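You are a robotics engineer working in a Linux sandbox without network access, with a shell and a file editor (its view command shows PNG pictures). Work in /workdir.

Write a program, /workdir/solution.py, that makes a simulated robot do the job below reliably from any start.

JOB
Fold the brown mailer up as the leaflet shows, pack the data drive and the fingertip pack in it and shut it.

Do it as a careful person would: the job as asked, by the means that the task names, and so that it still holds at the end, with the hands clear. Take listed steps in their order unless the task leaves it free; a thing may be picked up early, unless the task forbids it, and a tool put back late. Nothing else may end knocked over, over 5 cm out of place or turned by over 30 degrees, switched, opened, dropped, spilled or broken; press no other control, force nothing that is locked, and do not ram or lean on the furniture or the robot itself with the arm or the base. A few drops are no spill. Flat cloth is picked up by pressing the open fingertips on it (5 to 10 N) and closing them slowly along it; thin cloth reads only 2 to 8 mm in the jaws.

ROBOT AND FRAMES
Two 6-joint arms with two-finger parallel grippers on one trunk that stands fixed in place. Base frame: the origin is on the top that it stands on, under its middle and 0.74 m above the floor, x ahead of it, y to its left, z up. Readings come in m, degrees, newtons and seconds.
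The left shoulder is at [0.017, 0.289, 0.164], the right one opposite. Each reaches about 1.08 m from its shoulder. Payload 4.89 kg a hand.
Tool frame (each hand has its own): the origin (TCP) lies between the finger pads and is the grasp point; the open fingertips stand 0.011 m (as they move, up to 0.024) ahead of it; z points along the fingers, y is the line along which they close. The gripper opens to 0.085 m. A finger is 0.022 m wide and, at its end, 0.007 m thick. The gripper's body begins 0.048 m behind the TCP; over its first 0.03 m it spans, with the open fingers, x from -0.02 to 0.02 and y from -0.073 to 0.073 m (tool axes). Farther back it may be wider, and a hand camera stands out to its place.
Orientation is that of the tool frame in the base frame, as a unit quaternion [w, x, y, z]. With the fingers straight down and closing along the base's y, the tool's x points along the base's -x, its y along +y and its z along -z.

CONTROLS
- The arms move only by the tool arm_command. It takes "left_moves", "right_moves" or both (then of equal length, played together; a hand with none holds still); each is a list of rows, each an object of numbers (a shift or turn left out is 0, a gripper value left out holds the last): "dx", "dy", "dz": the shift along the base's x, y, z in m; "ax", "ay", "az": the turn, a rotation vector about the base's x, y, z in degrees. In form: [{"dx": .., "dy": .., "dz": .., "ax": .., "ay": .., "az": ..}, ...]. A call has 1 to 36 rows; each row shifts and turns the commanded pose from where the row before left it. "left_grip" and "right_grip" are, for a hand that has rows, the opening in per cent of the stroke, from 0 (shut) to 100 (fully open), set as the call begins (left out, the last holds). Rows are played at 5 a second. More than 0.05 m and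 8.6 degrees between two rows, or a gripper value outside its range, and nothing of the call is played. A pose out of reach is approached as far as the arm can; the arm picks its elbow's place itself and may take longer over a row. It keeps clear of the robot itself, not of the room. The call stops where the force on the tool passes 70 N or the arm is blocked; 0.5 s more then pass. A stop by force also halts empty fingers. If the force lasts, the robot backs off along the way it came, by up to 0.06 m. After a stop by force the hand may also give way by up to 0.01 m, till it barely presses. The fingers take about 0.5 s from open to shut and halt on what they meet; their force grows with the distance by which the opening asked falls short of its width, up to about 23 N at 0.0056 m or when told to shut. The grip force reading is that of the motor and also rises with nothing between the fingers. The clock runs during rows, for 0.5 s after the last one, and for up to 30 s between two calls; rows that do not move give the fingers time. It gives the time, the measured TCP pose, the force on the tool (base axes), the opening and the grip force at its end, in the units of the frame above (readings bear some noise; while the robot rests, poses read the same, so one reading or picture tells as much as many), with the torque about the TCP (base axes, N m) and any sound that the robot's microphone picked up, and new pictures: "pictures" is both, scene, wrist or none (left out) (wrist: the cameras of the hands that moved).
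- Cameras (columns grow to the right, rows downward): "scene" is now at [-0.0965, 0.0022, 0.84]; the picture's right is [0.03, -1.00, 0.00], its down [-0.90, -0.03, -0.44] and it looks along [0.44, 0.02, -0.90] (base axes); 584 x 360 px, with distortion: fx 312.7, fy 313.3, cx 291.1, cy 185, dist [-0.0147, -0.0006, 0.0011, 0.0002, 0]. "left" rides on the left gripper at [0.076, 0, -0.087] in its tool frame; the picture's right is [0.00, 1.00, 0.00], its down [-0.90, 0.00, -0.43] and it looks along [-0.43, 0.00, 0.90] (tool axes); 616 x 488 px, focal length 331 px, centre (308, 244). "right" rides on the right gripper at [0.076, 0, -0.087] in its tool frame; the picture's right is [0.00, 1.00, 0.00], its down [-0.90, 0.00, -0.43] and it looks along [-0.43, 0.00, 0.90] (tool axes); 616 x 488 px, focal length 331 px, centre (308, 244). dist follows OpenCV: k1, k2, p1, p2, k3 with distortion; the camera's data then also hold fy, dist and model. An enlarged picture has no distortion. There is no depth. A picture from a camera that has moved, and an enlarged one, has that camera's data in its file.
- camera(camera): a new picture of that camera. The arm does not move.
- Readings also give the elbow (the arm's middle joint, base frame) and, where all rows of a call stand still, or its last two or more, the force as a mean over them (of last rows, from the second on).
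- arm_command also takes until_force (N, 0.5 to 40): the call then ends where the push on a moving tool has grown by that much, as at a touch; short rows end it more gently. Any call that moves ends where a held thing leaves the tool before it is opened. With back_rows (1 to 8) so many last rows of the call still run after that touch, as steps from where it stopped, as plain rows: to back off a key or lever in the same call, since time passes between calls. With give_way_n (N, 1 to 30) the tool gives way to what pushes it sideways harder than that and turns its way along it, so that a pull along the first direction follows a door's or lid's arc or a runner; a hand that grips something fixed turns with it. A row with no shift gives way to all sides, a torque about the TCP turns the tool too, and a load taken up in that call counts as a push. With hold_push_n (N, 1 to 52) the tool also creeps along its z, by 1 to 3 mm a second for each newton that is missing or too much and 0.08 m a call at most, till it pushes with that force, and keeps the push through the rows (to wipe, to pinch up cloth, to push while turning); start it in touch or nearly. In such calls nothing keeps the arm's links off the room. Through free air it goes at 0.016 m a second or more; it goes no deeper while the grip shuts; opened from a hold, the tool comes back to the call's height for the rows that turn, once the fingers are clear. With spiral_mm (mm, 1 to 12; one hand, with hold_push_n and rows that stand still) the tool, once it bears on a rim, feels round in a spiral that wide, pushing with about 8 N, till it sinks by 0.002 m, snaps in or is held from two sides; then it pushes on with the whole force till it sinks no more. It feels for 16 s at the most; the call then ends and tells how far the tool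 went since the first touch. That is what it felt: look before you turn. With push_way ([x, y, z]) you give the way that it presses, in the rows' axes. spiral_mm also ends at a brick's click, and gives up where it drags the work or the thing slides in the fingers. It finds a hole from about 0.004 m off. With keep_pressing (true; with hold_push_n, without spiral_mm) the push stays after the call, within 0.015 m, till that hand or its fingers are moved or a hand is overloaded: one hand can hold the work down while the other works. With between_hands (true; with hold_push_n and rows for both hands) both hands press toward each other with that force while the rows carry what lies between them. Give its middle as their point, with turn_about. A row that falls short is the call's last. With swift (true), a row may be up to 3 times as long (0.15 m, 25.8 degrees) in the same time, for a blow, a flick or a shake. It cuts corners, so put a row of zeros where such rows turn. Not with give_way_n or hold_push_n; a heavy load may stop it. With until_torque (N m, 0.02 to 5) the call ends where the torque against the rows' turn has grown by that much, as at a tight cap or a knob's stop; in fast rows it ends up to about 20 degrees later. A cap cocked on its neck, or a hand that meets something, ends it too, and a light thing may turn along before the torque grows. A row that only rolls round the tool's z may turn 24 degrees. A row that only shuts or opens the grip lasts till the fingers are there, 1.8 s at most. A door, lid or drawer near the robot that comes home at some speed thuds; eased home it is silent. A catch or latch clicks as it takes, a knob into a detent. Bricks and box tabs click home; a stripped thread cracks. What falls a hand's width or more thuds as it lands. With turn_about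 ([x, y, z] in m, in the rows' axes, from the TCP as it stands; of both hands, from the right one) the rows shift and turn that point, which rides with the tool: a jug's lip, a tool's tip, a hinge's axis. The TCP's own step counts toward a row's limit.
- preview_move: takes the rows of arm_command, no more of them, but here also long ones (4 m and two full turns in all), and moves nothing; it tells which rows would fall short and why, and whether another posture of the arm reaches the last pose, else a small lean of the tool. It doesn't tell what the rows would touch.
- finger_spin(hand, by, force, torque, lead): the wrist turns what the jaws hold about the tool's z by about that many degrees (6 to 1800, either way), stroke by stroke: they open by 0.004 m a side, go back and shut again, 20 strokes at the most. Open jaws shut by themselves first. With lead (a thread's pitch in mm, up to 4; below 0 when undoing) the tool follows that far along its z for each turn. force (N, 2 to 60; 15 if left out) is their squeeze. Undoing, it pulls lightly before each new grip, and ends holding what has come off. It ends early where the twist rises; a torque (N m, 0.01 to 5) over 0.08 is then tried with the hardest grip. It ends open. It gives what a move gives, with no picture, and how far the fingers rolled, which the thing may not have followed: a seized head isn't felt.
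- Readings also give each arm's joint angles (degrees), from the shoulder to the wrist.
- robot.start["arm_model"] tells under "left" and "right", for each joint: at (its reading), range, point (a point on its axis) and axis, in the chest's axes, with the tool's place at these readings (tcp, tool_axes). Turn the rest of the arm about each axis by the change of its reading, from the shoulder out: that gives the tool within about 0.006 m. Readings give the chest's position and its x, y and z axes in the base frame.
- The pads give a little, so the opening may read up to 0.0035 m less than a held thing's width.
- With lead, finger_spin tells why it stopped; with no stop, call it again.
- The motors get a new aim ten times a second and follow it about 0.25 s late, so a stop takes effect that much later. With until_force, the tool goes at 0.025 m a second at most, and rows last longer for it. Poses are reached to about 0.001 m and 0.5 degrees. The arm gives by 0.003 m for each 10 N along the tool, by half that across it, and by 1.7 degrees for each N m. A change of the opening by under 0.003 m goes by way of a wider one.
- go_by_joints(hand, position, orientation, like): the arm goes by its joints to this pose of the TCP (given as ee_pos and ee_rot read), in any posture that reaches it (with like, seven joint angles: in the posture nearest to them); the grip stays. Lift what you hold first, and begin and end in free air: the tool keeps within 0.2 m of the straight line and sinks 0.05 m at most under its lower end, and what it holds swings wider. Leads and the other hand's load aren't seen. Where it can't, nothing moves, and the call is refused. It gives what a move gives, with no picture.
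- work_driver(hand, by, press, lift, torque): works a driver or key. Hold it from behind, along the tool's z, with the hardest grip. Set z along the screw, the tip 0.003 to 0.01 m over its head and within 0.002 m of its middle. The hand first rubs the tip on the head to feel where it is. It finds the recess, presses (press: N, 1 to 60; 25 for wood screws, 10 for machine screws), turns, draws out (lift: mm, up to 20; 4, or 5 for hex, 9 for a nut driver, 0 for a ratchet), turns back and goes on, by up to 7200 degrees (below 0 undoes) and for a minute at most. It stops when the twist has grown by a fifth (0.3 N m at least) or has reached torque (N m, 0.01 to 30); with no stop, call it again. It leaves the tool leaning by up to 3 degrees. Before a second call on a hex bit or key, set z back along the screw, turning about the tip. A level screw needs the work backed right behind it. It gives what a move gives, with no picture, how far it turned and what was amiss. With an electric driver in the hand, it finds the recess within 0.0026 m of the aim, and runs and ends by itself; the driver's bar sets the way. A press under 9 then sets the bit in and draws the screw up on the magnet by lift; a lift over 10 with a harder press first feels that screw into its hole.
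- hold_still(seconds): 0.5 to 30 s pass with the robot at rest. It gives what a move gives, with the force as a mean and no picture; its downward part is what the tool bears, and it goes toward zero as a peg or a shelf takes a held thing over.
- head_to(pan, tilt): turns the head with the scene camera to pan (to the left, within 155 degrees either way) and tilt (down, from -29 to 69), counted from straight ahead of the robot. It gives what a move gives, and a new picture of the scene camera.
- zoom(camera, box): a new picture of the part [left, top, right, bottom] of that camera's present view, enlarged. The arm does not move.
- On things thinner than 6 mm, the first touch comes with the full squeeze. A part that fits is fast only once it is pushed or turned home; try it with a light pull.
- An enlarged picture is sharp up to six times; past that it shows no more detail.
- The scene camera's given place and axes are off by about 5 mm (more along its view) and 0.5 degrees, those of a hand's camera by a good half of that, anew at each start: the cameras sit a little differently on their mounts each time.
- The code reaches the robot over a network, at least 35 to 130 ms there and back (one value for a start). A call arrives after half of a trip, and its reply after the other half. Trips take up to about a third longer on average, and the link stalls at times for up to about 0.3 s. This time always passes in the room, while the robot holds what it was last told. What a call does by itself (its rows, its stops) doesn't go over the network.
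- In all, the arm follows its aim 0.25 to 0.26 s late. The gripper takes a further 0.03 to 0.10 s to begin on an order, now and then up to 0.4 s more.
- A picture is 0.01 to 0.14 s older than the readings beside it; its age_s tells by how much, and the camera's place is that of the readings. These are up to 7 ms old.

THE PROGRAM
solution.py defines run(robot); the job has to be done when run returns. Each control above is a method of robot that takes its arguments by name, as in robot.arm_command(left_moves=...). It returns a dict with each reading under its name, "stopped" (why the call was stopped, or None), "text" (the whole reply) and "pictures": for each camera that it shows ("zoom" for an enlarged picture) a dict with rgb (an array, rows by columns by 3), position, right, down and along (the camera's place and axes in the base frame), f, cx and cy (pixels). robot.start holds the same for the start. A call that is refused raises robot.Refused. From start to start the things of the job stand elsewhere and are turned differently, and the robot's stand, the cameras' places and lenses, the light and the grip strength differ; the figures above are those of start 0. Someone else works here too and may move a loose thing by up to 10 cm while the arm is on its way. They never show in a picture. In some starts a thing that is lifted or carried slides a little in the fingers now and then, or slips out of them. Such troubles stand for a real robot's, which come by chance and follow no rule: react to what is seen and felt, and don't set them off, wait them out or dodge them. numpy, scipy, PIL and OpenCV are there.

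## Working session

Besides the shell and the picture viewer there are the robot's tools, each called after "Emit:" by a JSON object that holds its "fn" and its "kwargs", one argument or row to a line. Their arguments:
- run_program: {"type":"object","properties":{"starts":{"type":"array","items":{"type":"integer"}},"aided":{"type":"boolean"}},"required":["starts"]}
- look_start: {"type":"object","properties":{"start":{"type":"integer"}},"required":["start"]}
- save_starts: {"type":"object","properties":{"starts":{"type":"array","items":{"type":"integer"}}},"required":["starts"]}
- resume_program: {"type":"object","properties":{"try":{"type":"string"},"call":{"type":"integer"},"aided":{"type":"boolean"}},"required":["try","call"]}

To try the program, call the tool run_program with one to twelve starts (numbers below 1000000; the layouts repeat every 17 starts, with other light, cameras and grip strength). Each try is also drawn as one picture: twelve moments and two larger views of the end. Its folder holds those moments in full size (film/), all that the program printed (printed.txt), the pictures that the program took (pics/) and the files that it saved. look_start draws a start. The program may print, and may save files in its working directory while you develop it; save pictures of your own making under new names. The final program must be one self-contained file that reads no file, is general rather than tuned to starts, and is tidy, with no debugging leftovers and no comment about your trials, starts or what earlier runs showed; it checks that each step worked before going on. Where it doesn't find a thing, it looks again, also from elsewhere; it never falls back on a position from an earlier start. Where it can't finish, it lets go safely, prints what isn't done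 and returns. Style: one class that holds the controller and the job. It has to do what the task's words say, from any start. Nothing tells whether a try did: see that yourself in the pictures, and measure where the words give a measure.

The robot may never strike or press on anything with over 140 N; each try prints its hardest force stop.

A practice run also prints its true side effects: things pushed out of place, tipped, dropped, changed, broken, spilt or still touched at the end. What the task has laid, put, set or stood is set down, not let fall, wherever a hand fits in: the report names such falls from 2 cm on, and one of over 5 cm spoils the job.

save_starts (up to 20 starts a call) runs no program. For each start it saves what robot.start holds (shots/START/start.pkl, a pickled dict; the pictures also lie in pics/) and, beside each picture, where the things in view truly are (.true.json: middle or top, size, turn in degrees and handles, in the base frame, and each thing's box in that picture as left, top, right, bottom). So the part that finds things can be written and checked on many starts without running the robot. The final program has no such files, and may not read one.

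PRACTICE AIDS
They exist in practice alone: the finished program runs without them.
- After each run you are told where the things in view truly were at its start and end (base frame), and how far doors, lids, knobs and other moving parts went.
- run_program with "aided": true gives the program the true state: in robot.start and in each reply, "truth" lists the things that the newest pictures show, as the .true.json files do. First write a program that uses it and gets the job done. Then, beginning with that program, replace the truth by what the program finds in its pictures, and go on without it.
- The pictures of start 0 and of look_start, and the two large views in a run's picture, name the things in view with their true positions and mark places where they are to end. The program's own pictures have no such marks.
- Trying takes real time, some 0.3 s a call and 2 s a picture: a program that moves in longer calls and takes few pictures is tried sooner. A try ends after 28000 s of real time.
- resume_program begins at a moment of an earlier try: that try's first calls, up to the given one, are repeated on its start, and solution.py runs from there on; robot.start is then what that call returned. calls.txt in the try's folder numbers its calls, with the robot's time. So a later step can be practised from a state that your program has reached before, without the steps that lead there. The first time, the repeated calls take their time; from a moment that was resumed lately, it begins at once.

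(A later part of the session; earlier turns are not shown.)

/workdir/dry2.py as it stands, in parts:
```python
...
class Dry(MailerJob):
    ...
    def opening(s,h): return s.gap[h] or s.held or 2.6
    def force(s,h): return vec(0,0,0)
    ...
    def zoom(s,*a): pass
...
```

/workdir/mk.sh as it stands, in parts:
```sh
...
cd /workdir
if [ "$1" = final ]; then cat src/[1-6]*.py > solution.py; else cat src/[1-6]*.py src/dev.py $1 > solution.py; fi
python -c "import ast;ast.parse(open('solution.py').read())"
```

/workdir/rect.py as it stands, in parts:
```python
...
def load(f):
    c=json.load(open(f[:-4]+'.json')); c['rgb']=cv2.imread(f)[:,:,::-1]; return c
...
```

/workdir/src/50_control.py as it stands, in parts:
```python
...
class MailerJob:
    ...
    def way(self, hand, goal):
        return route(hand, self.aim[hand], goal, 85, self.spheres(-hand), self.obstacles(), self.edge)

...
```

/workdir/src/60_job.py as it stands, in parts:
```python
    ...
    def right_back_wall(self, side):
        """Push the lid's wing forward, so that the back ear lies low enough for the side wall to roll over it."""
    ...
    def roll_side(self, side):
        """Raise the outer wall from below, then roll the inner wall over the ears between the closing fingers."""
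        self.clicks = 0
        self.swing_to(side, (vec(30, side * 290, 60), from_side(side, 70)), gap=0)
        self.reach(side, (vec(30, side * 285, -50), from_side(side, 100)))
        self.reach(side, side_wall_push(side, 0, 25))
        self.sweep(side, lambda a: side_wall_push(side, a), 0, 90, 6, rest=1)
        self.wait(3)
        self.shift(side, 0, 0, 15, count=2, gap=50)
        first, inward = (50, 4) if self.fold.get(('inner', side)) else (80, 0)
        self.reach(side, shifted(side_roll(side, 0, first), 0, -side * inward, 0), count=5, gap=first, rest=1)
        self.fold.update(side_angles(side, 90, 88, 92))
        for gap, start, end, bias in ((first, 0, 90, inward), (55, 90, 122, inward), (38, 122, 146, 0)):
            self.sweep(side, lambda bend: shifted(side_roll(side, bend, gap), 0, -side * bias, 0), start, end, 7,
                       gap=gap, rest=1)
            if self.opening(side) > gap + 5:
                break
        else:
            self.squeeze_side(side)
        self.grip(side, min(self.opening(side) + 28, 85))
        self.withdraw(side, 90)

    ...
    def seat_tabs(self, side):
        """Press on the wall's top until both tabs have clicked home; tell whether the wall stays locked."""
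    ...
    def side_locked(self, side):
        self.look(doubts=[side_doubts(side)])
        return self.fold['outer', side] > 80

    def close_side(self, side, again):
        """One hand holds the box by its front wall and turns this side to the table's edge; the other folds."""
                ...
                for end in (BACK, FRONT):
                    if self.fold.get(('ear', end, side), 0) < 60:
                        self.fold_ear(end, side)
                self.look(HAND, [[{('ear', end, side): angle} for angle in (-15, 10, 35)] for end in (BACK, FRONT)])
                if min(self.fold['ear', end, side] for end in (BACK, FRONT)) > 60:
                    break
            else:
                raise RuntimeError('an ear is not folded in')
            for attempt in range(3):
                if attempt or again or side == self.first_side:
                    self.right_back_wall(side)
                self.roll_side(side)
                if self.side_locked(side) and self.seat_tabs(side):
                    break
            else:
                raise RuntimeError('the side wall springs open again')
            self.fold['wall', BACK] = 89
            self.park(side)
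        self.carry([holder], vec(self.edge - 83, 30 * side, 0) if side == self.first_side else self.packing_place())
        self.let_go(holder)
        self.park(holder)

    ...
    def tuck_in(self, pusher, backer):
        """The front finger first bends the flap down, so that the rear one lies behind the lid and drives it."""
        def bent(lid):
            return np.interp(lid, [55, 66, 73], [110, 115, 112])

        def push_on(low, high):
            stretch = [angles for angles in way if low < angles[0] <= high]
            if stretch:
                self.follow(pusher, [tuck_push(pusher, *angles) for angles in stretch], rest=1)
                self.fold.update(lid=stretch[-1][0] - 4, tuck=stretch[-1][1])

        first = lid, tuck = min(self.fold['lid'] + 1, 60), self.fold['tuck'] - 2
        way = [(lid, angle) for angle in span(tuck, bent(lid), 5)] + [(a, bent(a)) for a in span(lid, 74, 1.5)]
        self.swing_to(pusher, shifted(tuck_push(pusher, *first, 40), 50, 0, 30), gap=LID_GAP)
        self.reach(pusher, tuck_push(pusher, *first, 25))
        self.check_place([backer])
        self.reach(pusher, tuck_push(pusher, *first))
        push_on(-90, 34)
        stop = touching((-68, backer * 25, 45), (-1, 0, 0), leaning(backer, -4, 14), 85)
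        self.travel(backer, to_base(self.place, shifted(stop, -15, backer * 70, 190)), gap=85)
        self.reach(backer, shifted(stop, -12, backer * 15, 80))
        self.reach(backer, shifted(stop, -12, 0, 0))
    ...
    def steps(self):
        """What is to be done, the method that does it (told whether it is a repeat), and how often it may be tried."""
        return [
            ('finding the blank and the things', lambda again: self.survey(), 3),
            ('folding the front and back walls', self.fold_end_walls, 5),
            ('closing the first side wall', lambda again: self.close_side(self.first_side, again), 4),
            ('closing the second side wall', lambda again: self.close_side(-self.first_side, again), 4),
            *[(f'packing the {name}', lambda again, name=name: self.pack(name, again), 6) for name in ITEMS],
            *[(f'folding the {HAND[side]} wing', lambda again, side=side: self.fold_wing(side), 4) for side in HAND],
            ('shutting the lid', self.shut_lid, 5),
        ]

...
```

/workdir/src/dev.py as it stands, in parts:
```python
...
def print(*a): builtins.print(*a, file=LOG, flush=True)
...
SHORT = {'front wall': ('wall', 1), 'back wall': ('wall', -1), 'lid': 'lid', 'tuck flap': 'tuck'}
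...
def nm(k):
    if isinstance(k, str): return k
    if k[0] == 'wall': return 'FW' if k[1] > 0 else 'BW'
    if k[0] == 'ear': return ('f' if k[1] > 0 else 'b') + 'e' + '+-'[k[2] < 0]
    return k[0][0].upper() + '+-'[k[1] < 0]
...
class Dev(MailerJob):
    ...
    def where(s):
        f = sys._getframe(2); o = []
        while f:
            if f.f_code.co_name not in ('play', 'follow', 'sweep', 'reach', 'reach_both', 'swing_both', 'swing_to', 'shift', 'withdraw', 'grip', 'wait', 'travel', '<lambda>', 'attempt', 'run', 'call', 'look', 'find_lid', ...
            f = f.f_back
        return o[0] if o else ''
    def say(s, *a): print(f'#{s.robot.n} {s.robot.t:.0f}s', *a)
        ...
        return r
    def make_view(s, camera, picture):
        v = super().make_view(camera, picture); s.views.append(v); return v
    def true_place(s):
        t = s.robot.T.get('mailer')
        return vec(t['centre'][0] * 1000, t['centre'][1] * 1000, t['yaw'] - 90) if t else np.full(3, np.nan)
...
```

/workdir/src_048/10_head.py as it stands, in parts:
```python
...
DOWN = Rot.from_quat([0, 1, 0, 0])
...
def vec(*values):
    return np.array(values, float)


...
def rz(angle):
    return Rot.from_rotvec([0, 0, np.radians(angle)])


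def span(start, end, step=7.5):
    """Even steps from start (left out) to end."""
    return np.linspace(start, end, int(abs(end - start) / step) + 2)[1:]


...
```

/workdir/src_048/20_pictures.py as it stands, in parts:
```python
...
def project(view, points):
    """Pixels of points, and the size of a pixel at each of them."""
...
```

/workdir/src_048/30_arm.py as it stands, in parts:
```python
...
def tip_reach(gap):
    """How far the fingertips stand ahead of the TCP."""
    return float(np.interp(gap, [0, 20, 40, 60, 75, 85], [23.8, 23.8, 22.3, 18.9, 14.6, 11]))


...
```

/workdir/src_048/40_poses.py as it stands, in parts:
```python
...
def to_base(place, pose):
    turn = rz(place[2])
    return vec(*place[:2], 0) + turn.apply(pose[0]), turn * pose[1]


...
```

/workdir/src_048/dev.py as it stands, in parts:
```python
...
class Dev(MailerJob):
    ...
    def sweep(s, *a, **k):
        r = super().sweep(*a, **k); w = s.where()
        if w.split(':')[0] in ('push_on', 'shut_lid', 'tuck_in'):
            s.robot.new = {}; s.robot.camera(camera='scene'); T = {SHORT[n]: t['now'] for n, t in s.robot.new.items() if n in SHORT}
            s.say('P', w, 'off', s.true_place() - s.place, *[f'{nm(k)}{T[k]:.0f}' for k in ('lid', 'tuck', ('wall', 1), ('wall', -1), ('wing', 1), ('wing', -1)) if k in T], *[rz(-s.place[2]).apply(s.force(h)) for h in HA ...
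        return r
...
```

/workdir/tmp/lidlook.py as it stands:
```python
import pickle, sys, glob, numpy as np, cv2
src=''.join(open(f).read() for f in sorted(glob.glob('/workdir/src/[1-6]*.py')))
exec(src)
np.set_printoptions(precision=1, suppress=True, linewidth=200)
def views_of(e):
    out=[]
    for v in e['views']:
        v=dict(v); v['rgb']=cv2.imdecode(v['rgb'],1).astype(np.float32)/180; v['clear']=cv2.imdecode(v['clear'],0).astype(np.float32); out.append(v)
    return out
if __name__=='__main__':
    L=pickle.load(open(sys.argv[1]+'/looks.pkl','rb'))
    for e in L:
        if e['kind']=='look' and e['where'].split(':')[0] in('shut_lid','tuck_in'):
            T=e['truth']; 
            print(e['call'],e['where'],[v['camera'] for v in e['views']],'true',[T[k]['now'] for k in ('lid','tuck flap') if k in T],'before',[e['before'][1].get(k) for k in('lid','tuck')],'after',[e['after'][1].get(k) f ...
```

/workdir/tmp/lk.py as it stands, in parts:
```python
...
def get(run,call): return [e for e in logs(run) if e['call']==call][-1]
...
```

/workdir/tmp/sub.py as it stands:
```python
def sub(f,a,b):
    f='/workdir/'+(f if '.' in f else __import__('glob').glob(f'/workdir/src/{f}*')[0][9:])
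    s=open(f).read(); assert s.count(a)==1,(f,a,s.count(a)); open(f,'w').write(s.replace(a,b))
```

View /workdir/tmp/a.png

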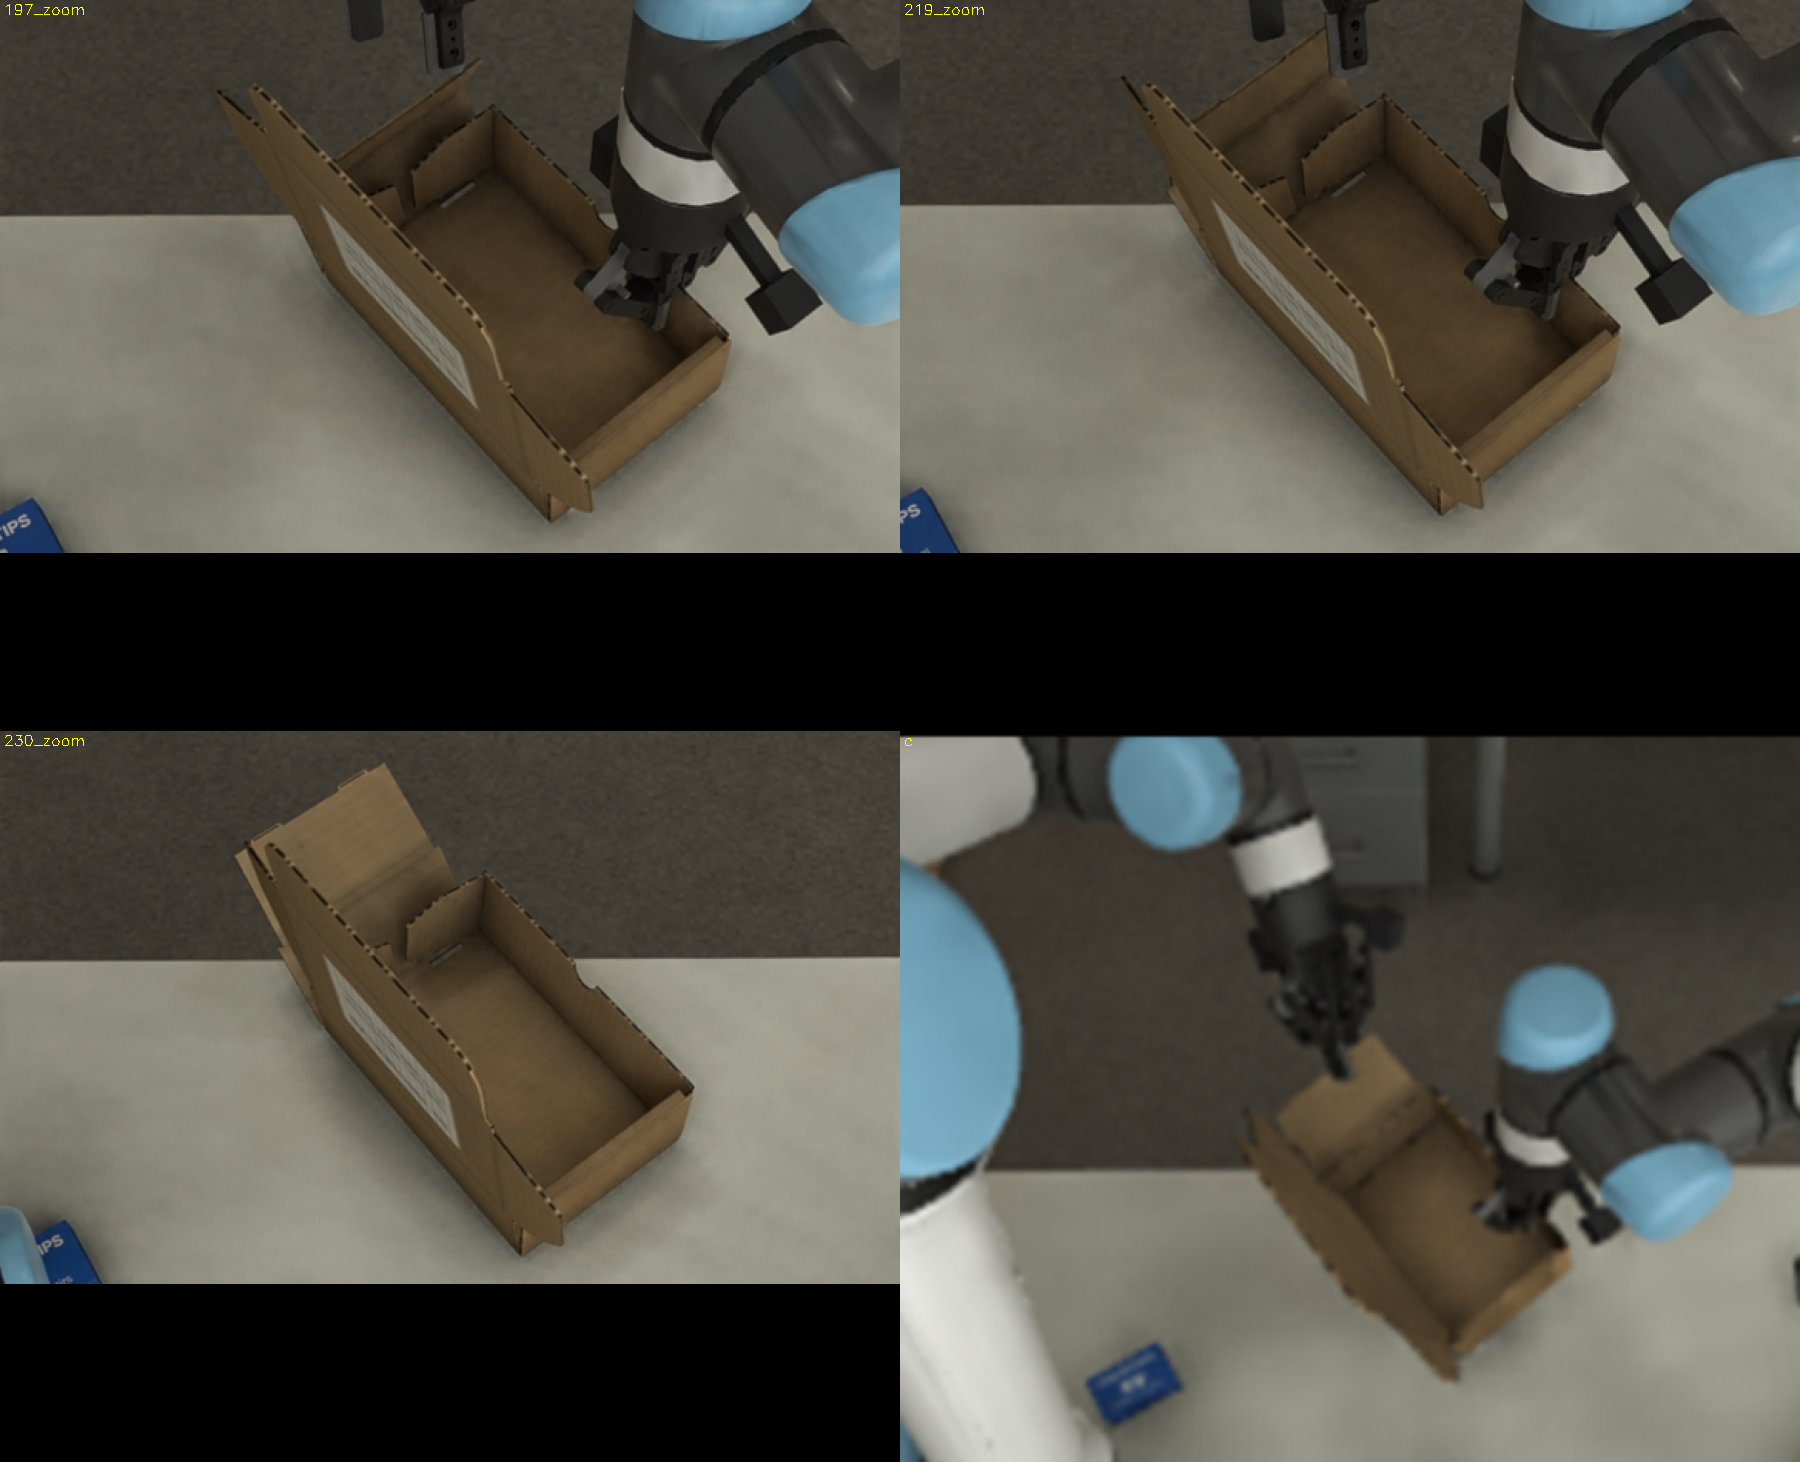

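```bash
cd /workdir; R=runs/049_start51; python - <<'EOF'
import cv2,numpy as np
R='/workdir/runs/049_start51/pics/'
ims=[]
for n in ('184_zoom','197_zoom','219_zoom','243_zoom'):
    a=cv2.imread(R+n+'.png'); h,w=a.shape[:2]; c=a[0:int(h*.62),int(w*.22):int(w*.68)]; c=cv2.resize(c,(760,630),interpolation=cv2.INTER_CUBIC); c=np.clip(c*1.6,0,255).astype(np.uint8); cv2.putText(c,n,(5,20),0,.7,(0,255,255),2); ims.append(c)
for n in ('182_left','241_left'):
    a=cv2.imread(R+n+'.png'); c=cv2.resize(a,(760,630)); c=np.clip(c*1.4,0,255).astype(np.uint8); cv2.putText(c,n,(5,20),0,.7,(0,255,255),2); ims.append(c)
cv2.imwrite('/workdir/tmp/a.png',np.vstack([np.hstack([ims[0],ims[1],ims[4]]),np.hstack([ims[3],ims[2],ims[5]])]))
EOF
grep -h " R roll" runs/047_start103/log.txt runs/047_start110/log.txt | sed -E 's/\. / /g; s/\.\]/]/g; s/ +/ /g' | cut -c1-120 | head -60
```

```text
#129 296s R roll439 g50.9/50 G0 F[-0 1 -0] H[-0 -1 0] d[1 1 1]
#130 298s R roll441 g81.1/80 G0 F[ 0 1 -1] H[ 0 -2 0] d[1 1 1]
#131 302s R roll444 g81.1/80 G2 F[2 1 2] H[-1 -2 1] d[1 2 2]
#132 304s R roll444 g55.3/55 G1 F[ 1 -1 2] H[-1 -1 0] d[1 1 2]
#134 306s R roll444 g38.4/38 G2 F[0 1 3] H[-1 -0 1] d[0 0 0]
#134 306s R roll444 g38.4/38 G2 F[0 1 3] H[-1 -0 1] d[0 0 0]
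#142 318s R roll450 g40.0/40 G0 F[ 0 1 -1] H[ 1 -0 0] d[-0 0 -1]
#143 319s R roll451 g40.0/40 G0 F[-1 1 0] H[-1 -0 1] d[-1 -0 -1]
#191 428s R roll439 g50.3/50 G0 F[0 0 0] H[-0 0 -0] d[ 1 0 -1]
#192 429s R roll441 g80.9/80 G1 F[ 1 2 -1] H[-0 -2 1] d[ 0 0 -0]
#193 433s R roll444 g80.9/80 G2 F[1 1 1] H[-1 -1 -1] d[ 0 1 -1]
#194 435s R roll444 g56.3/55 G3 F[-0 1 2] H[ 0 -2 -2] d[ 1 0 -1]
#196 438s R roll444 g38.1/38 G2 F[1 1 3] H[-0 -1 -0] d[1 0 2]
#196 438s R roll444 g38.1/38 G2 F[1 1 3] H[-0 -1 -0] d[1 0 2]
#200 443s R roll450 g53.9/54 G0 F[-0 -0 1] H[-0 1 -1] d[-0 0 0]
#201 444s R roll451 g53.9/54 G0 F[-0 -0 -0] H[-0 0 0] d[1 1 0]
#216 488s R roll439 g50.1/50 G2 F[ 0 2 -2] H[ 1 -1 0] d[-0 2 -0]
#217 490s R roll441 g50.6/50 G2 F[ 1 5 -3] H[-2 -5 2] d[ 1 3 -1]
#218 493s R roll444 g50.6/50 G2 F[2 5 0] H[-1 -4 -0] d[1 2 1]
#219 495s R roll444 g56.0/55 G4 F[2 6 4] H[-0 -5 0] d[1 2 3]
#221 498s R roll444 g38.6/38 G2 F[0 3 2] H[ 0 -2 0] d[1 1 2]
#221 498s R roll444 g38.6/38 G2 F[0 3 2] H[ 0 -2 0] d[1 1 2]
#229 509s R roll450 g40.6/40 G0 F[-0 1 -0] H[-0 -0 -0] d[0 1 2]
#230 510s R roll451 g40.6/40 G0 F[ 0 -0 0] H[ 0 -0 0] d[-0 -1 0]
#122 287s R roll439 g50.3/50 G0 F[ 1 1 -1] H[ 0 -1 4] d[-0 2 1]
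#123 289s R roll441 g81.2/80 G1 F[ 0 2 -2] H[-0 -3 3] d[ 1 2 -0]
#124 293s R roll444 g81.2/80 G2 F[1 2 1] H[-1 -1 -0] d[0 1 0]
#125 294s R roll444 g56.1/55 G1 F[ 1 -0 2] H[-1 -2 0] d[1 2 1]
#127 298s R roll444 g38.2/38 G3 F[ 0 1 -0] H[-0 -0 -0] d[ 1 2 -0]
#127 298s R roll444 g38.2/38 G3 F[ 0 1 -0] H[-0 -0 -0] d[ 1 2 -0]
#136 312s R roll450 g40.0/40 G0 F[0 0 0] H[-0 0 -0] d[0 1 1]
#137 313s R roll451 g40.0/40 G0 F[1 1 0] H[-0 0 0] d[0 1 0]
#185 423s R roll439 g49.4/50 G0 F[ 0 0 -1] H[-1 -1 2] d[-0 1 -1]
#186 425s R roll441 g80.5/80 G0 F[ 0 0 -0] H[ 0 -1 3] d[-0 2 -1]
#187 428s R roll444 g81.1/80 G1 F[0 1 2] H[-1 -1 -1] d[-0 1 -0]
#189 431s R roll444 g56.4/55 G2 F[0 1 3] H[-0 -1 0] d[1 0 1]
#189 431s R roll444 g56.4/55 G2 F[0 1 3] H[-0 -1 0] d[1 0 1]
#191 434s R roll444 g39.4/38 G2 F[2 2 4] H[ 1 -2 1] d[1 0 1]
#191 434s R roll444 g39.4/38 G2 F[2 2 4] H[ 1 -2 1] d[1 0 1]
#196 443s R roll450 g53.3/53 G0 F[ 0 -1 1] H[1 0 0] d[ 0 -0 1]
#197 444s R roll451 g52.7/53 G0 F[ 0 2 -1] H[-0 1 -1] d[ 1 -0 -0]
#212 488s R roll439 g50.5/50 G2 F[-0 2 -1] H[-0 -2 3] d[0 1 1]
#213 490s R roll441 g51.2/50 G2 F[ 2 5 -2] H[-2 -5 4] d[1 2 0]
#214 493s R roll444 g51.0/50 G2 F[2 3 1] H[-1 -4 -0] d[0 2 1]
#215 495s R roll444 g56.5/55 G3 F[0 5 3] H[-0 -5 0] d[0 2 2]
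#217 498s R roll444 g38.5/38 G2 F[2 1 3] H[-1 -1 0] d[0 1 0]
#217 498s R roll444 g38.5/38 G2 F[2 1 3] H[-1 -1 0] d[0 1 0]
#225 509s R roll450 g39.7/40 G0 F[0 0 1] H[0 1 1] d[-1 0 -0]
#226 510s R roll451 g39.7/40 G0 F[ 0 -0 -1] H[-0 -0 -1] d[-1 0 0]
```

View /workdir/tmp/a.png

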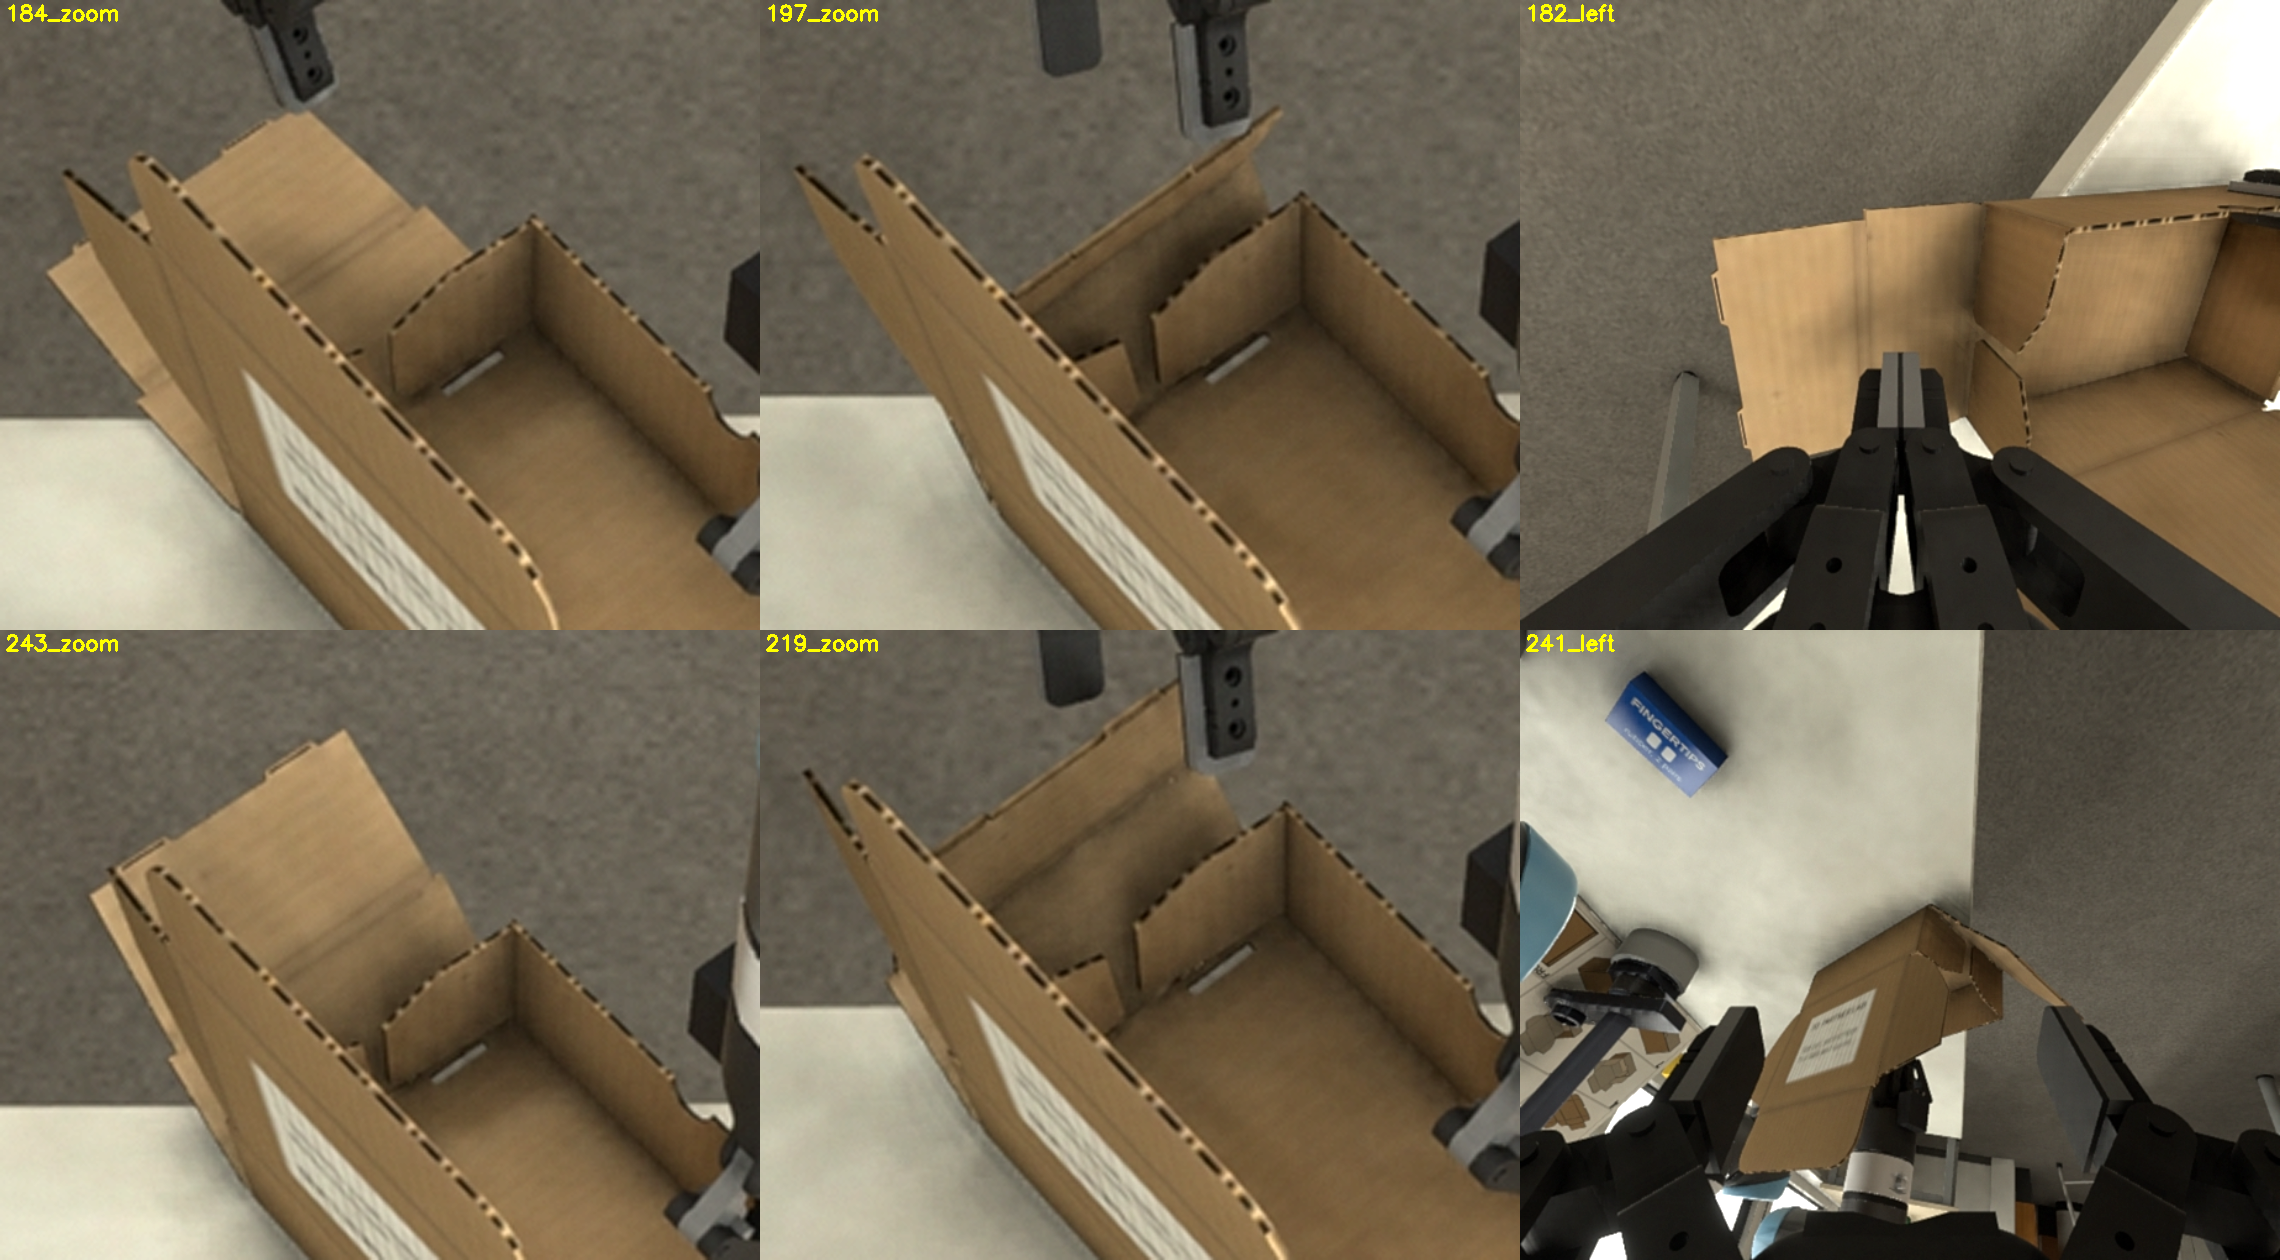

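```bash
cd /workdir; cat > tmp/chk51.py <<'EOF'
exec(open('/workdir/tmp/lidlook.py').read().split("if __name__")[0])
R='runs/049_start51/'
S,_=pickle.load(open(R+'states.pkl','rb')); L=pickle.load(open(R+'looks.pkl','rb'))
ims=[]
for e in L:
    if e['kind']!='look' or not 60<e['call']<240: continue
    k=max(n for n in S if n<=e['call']); st=pickle.loads(S[k]); V=views_of(e)
    for v in V:
        if v['camera']!='scene':
            h=1 if v['camera']=='left' else -1; p,t=st['aim'][h]
            pos=p+t.apply((76,0,-87)); ax=t.apply([(0,1,0),(-.9,0,-.43),(-.43,0,.9)]).T; ax/=np.linalg.norm(ax,axis=0)
            print(e['call'],v['camera'],t.inv().apply(v['position']-pos),np.degrees(t.inv().apply(Rot.from_matrix(v['axes']@np.linalg.inv(ax)).as_rotvec())))
    if e['call'] in (150,162,182,234):
        v=V[-1]; im=np.clip(v['rgb'][...,::-1]*260,0,255).astype(np.uint8).copy(); im=cv2.resize(im,None,fx=2,fy=2)
        p,t=st['aim'][1]; g=st['gap'][1]
        pts=[p+t.apply((a*11,b*(g/2+c),tip_reach(g))) for a in(1,-1) for b in(1,-1) for c in(0,7)]
        for x,y in project(v,np.array(pts))[0]: cv2.circle(im,(int(2*x),int(2*y)),3,(0,0,255),-1)
        print(e['call'],'gap',g); ims.append(im[:450,200:900])
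cv2.imwrite('tmp/a.png',np.vstack([np.hstack(ims[:2]),np.hstack(ims[2:])]))
EOF
python tmp/chk51.py
```

```text
80 left [ 1.   2.5 -3.3] [ 0.3 -0.1 -0.1]
80 right [0.1 1.4 1.1] [-0.   0.1 -0.7]
124 left [ 3.1  2.6 -4. ] [ 0.  -0.3 -0.1]
124 right [ 0.1 -0.5  1.3] [ 0.  -0.2 -0.6]
150 left [ 0.5  0.8 -2.5] [ 0.6  0.  -0.3]
150 right [ 0.1 -0.7  2.6] [-0.3 -0.  -0.5]
150 gap 0
162 gap 85
182 gap 85
192 left [ 3.8  5.7 -1.1] [ 0.4 -1.2  3.1]
192 right [-12.8  13.6  -8.3] [ 1.5 -1.2  0.1]
204 left [ 3.8  5.7 -1.2] [ 0.4 -1.2  3.1]
204 right [-0.8 -0.7  2.6] [-0.2 -0.2 -0.5]
234 gap 39.8
```

View /workdir/tmp/a.png

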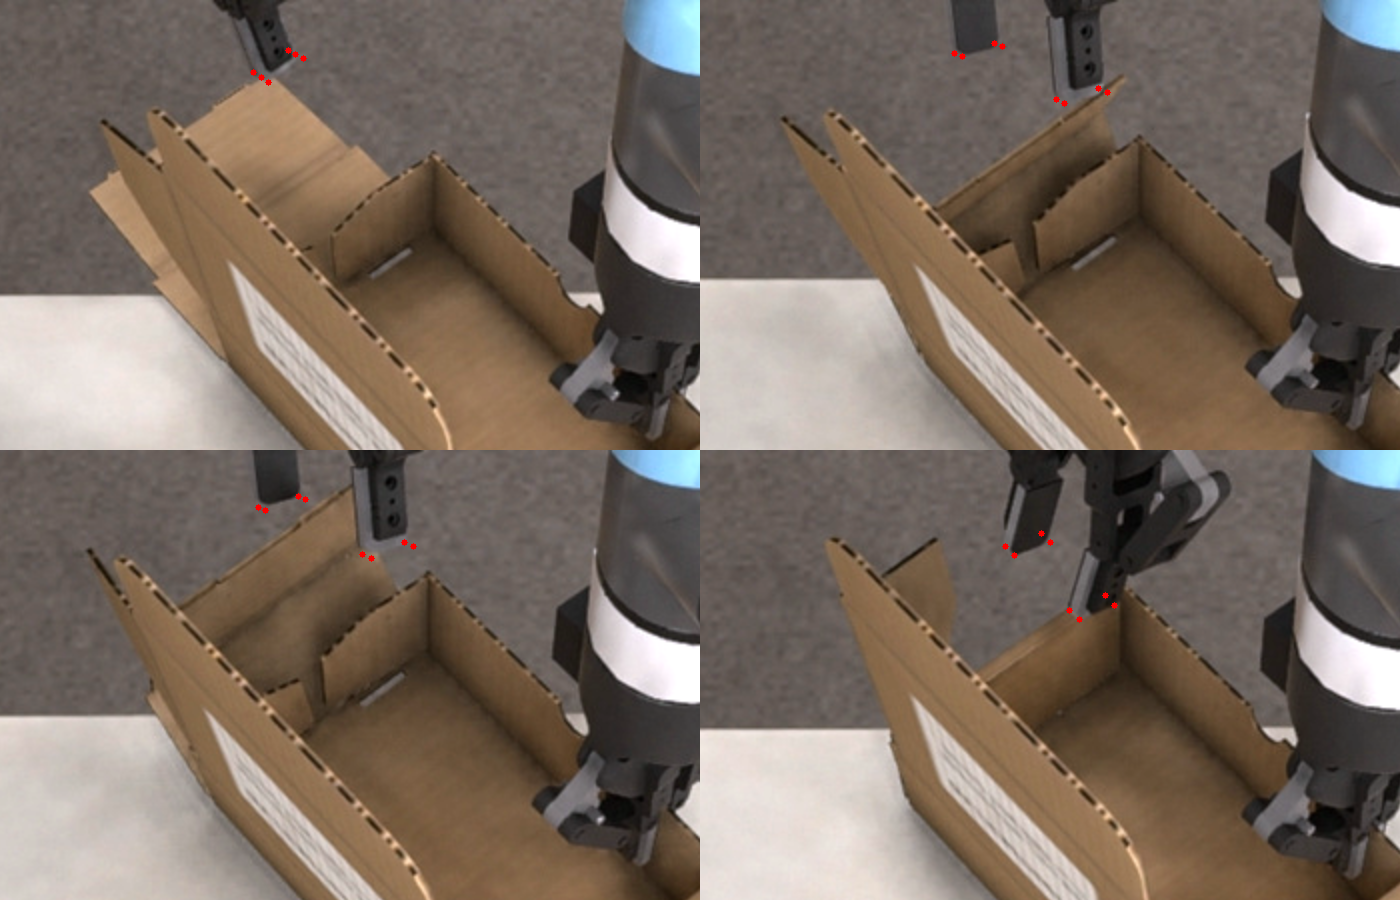

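```bash
cd /workdir; cat > tmp/bw2.py <<'EOF'
import pickle,glob,sys
for run in sorted(sum((glob.glob(f'runs/{p}*') for p in sys.argv[1:]),[])):
    L=pickle.load(open(run+'/looks.pkl','rb')); o=[]
    for e in L:
        if e['kind']!='look': continue
        w=e['where'].split(':')[0]
        if w=='side_locked' or (w=='close_side' and e['doubts'] and list(e['doubts'][0][0])[0][0]=='ear'):
            T={n:t.get('now') for n,t in e['truth'].items()}; s=e['after'][2]
            f=lambda v:'-' if v is None else f'{v:.0f}'
            o.append(f"{'| E' if w=='close_side' else 'l'} {f(T.get('back wall'))}+{f(T.get('lid'))}({s[('wall',-1)]+s['lid']:.0f}) F{f(T.get('front wall'))} w{f(T.get('right lid wing'))},{f(T.get('left lid wing'))}")
    print(run[5:].replace('_start',':'),*o[:9])
EOF
python tmp/bw2.py 049 048 045 044 | cut -c1-260
```

```text
044:50 | E 75+-(75) F88 w-,0 l 86+-0(85) F88 w-,1 l 86+-0(85) F89 w0,1 | E -+-(85) F89 w0,- l -+-(86) F89 w0,- l 86+-0(86) F89 w0,1
044:51 | E 74+-(74) F89 w-,0 l 85+-0(85) F89 w-,1 l 85+-0(85) F89 w-,1 | E -+-(85) F89 w0,- l -+-(86) F89 w0,- l 86+-0(86) F89 w0,-
044:52 | E 76+-(76) F89 w0,- l 86+0(85) F89 w1,- l 86+0(85) F89 w1,- | E -+-(85) F89 w-,0 l -+-(86) F89 w-,0 l 86+-0(86) F89 w1,0
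044:55 | E 76+-(75) F88 w0,- l 85+0(85) F89 w1,- l 85+0(85) F89 w1,- | E -+-(85) F89 w-,0 l -+-(86) F89 w-,0 l 86+-0(86) F89 w1,0
044:56 | E 75+-(75) F89 w-,0 l 86+-0(85) F89 w-,1 l 86+-0(85) F89 w0,1 | E -+-(85) F89 w0,- l -+-(86) F89 w0,- l 86+-0(86) F89 w0,1
044:60 | E 73+-(73) F89 w-,0 l 85+-0(85) F89 w-,1 l 85+-0(85) F89 w-,1 | E -+-(84) F89 w0,- l -+-(85) F89 w0,- l 86+-0(85) F89 w0,1
044:62 | E 79+-(78) F88 w0,- l 86+0(85) F89 w1,- l 86+0(85) F89 w1,0 | E -+-(84) F88 w-,0 l -+-(86) F88 w-,0 l 86+0(86) F88 w1,0
044:63 | E 75+-(75) F89 w0,- l 85+-0(85) F89 w1,- l 85+-(85) F89 w1,0 | E -+-(85) F89 w-,0 l -+-(86) F89 w-,0 l 86+-0(86) F89 w1,0
045:103 | E 77+-(76) F89 w0,- l 86+0(86) F89 w1,- l 86+0(86) F89 w1,0 | E -+-(85) F89 w-,0 l -+-(86) F89 w-,0 l 86+0(86) F89 w1,0
045:106 | E 75+-(75) F89 w0,- l 86+0(86) F89 w1,- l 86+0(86) F89 w1,0 | E -+-(85) F89 w-,0 l -+-(86) F89 w-,0 l 86+0(86) F89 w1,0
045:109 | E 73+-(73) F89 w-,0 l 86+0(85) F89 w-,1 l 86+0(86) F89 w0,1 | E -+-(85) F89 w0,- l -+-(86) F89 w0,- l 86+0(86) F89 w0,1
045:110 | E 73+-(73) F89 w-,0 l 85+0(85) F89 w-,1 l 78+-(77) F87 w-,1 l 84+-(93) F92 w-,1 | E 77+-1(76) F89 w0,- l 84+-0(83) F89 w-,0 l 84+0(83) F88 w-,1 l 85+-(84) F88 w0,1 l 84+-0(83) F88 w-,0
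045:111 | E 76+-(75) F88 w-,0 l 86+0(85) F89 w-,1 l 86+0(85) F89 w0,1 | E -+-(85) F89 w0,- l -+-(86) F89 w0,- l 86+0(86) F89 w0,1
045:112 | E 74+-(74) F89 w0,- l 85+-0(85) F89 w1,- l 85+-0(85) F89 w1,- | E -+-(84) F89 w-,0 l -+-(86) F89 w-,0 l 86+-0(86) F89 w1,0
045:113 | E 72+-(72) F89 w-,0 l 86+-0(85) F89 w-,1 l 85+-(85) F89 w0,1 | E -+-(85) F88 w0,- l -+-(86) F88 w0,- l 86+-(86) F88 w0,1
045:114 | E 76+-(75) F89 w0,- l 86+-0(85) F89 w1,- l 86+-0(85) F89 w1,0 | E -+-(85) F88 w-,0 l -+-(86) F89 w-,0 l 86+-0(86) F88 w1,0
048:119 | E 76+-(76) F89 w-,0 l 86+0(85) F89 w-,1 l 86+0(85) F89 w0,1 | E -+-(86) F89 w0,- l -+-(86) F89 w0,- l 86+-0(86) F89 w0,1
048:121 | E 77+-(78) F89 w-,0 l 86+0(86) F89 w-,1 l 86+0(86) F89 w0,1 | E -+-(85) F89 w0,- l -+-(86) F89 w0,- l 86+0(86) F89 w0,1
048:122 | E 76+-(76) F89 w0,- l 86+-0(86) F89 w1,- l 86+-0(86) F89 w1,0 | E -+-(85) F89 w-,0 l -+-(86) F89 w-,0 l 86+-0(86) F89 w1,0
048:124 | E 73+-(73) F88 w-,0 l 86+0(86) F89 w-,1 l 86+0(86) F89 w0,1 | E -+-(85) F89 w0,- l -+-(86) F88 w0,- l 86+0(86) F88 w0,1
048:125 | E 76+-(76) F88 w0,- l 86+1(86) F88 w1,- l 86+1(86) F89 w1,0 | E -+-(86) F89 w-,0 l -+-(86) F89 w-,0 l 86+0(86) F89 w1,0
048:132 | E 77+-(77) F89 w0,- l 85+0(85) F89 w1,- l 85+-(85) F89 w1,0 | E -+-(85) F89 w-,0 l -+-(86) F89 w-,0 l 86+-0(86) F89 w1,0
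048:133 | E 73+-(73) F88 w-,0 l 86+0(85) F88 w-,1 l 86+0(85) F88 w0,1 | E -+-(85) F89 w0,- l -+-(86) F88 w0,- l 86+-0(86) F88 w0,1
048:134 | E 74+-(74) F89 w-,0 l 86+0(86) F89 w-,1 l 86+0(86) F89 w0,1 | E -+-(86) F89 w0,- l -+-(86) F89 w0,- l 86+0(86) F89 w0,1
049:113 | E 75+-(75) F89 w-,0 l 86+0(86) F89 w-,1 l 86+0(86) F89 w0,1 | E -+-(85) F88 w0,- l -+-(86) F88 w0,- l 86+0(86) F88 w0,1
049:122 | E 75+-(75) F88 w0,- l 86+0(86) F89 w1,- l 86+0(86) F89 w1,0 | E -+-(85) F89 w-,0 l -+-(86) F89 w-,0 l 86+0(86) F89 w1,0
049:125 | E 75+-(75) F89 w0,- l 86+-0(86) F89 w1,- l 86+-0(86) F89 w1,0 | E -+-(85) F89 w-,0 l -+-(86) F89 w-,0 l 86+0(86) F89 w1,0
049:132 | E 75+-(74) F89 w0,- l 86+0(86) F89 w1,- l 86+0(85) F89 w1,0 | E -+-(78) F89 w-,0 l -+-(86) F89 w-,0 l 86+-0(86) F89 w1,0
049:134 | E 74+-(75) F88 w-,0 l 86+0(85) F89 w-,1 l 86+0(86) F89 w0,1 | E -+-(86) F89 w0,- l -+-(86) F88 w0,- l 86+0(86) F88 w0,1
049:51 | E 75+-(75) F89 w-,0 l 86+0(85) F89 w-,1 l 86+0(85) F89 w0,1 | E -+-(85) F89 w0,- l -+-(83) F87 w0,- l -+-(84) F86 w9,- | E 86+-0(85) F89 w-,1 l -+-(86) F89 w77,- l 86+-(85) F89 w73,1
```

```bash
cd /workdir; python - <<'EOF'
exec(open('tmp/sub.py').read())
sub('60','''            for attempt in range(3):
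                if attempt or again or side == self.first_side:
                    self.right_back_wall(side)
                self.roll_side(side)
                if self.side_locked(side) and self.seat_tabs(side):
                    break
            else:
                raise RuntimeError('the side wall springs open again')
''','''            if again or side == self.first_side:
                self.right_back_wall(side)
            self.roll_side(side)
            if not (self.side_locked(side) and self.seat_tabs(side)):
                raise RuntimeError('the side wall springs open again')
''')
sub('60',"self.close_side(self.first_side, again), 4),","self.close_side(self.first_side, again), 7),")
sub('60',"self.close_side(-self.first_side, again), 4),","self.close_side(-self.first_side, again), 7),")
sub('60',"            if self.opening(side) > gap + 5:\n","            if self.opening(side) > gap + 5 or np.linalg.norm(self.force(side)) > 13:\n")
sub('60','''        way = [(lid, angle) for angle in span(tuck, bent(lid), 5)] + [(a, bent(a)) for a in span(lid, 74, 1.5)]
''','''        way = [first] if lid < 18 or lid > 35 else list(np.linspace(first, (35, tuck + 35 - lid), 10))
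        lid, tuck = way[-1]
        way += [(lid, angle) for angle in span(tuck, bent(lid), 5)] + [(a, bent(a)) for a in span(lid, 74, 1.5)]
''')
sub('60','''        """The front finger first bends the flap down, so that the rear one lies behind the lid and drives it."""
''','''        """The front finger first bends the flap down, so that the rear one lies behind the lid and drives it.

        On a lid that already leans, that push would slide the box, so it waits for the backer.
        """
''')
sub('src/dev.py','''    def make_view(s, camera, picture):''','''    def sweep(s, h, *a, **k):
        r = super().sweep(h, *a, **k)
        if s.where().startswith('roll_side') and 'gap' in k:
            F = lambda x: rz(-s.place[2]).apply(s.force(x)) * vec(1, h, 1); s.rolls = getattr(s, 'rolls', []) + [f"g{s.opening(h):.0f}{F(h)}"]
            jam = s.opening(h) > k['gap'] + 5 or np.linalg.norm(F(h)) > 13
            if jam or k['gap'] == 38: s.say('roll', *s.rolls); s.rolls = []
            if jam:
                keep = s.reply; s.robot.new = {}
                for c in ('left', 'right'): s.robot.camera(camera=c)
                s.zoom(to_base(s.place, (vec(0, h * 90, 50), DOWN))[0][None], 90)
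                s.say('JAM', F(-h), s.true_place() - s.place, *[f"{nm(SHORT[n])}{t['now']:.0f}" for n, t in s.robot.new.items() if n in SHORT]); s.reply = keep
        return r
    def make_view(s, camera, picture):''')
EOF
./mk.sh; FAST=1 python dry2.py 15 2>&1 | cut -c1-250; cat sm.py
```

```text
15 438 [281.   9.  28.] side -1 y 30 n41 way []; d:R(25, 180, 0, 0)t0->[339. -35.   0.]; f:L(35, 180, -8, 0)t0->[339.  35.   0.] 236 calls 592s cpu 9 
   wall [(33, 'shut_lid'), (52, 'tuck_in'), (66, 'transfer'), (76, 'pack'), (83, 'fold_wing')]
"""sm.py RUNPREFIX [all]: the notable lines of the logs"""
import sys,glob,re
for d in sorted(glob.glob(f'runs/{sys.argv[1]}*')):
    print('==',d[5:])
    for l in open(d+'/log.txt'):
        l=l.rstrip(); w=l.split(); k=w[2] if l[0]=='#' else 'X'; keep=True
        if k=='L':
            e=[abs(float(x)) for x in re.search(r'err \[(.*?)\]',l).group(1).split()]; m=[abs(float(x)) for x in re.search(r'moved \[(.*?)\]',l).group(1).split()]; q=float(re.search(r' q([\d.]+)',l).group(1))
            keep=max(e)>2.5 or q<0.7 or '->' in l or max(m)>(25 if 'fold_end' in l or 'shut_lid' in l else 10)
        elif k=='I':
            e=[abs(float(x)) for x in re.search(r'err \[(.*?)\]',l).group(1).split()]; keep=max(e)>3.5 or ('False' in l and 'find_item' not in l)
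        elif k=='f': keep=not ('left the tool' in l and 'roll_side' in l or 'touch' in l or 'heard: click' in l or 'seat_tabs' in l or 'overfold' in l)
        elif k in('P','survey','turn'): keep=len(sys.argv)>2
        elif k=='inside': keep='None' in l or len(sys.argv)>2
        if keep: print(re.sub(r'\[ +','[',re.sub(r'(\d)\.(?=[ \]])',r'\1',re.sub(' +',' ',l)))[:175])
```

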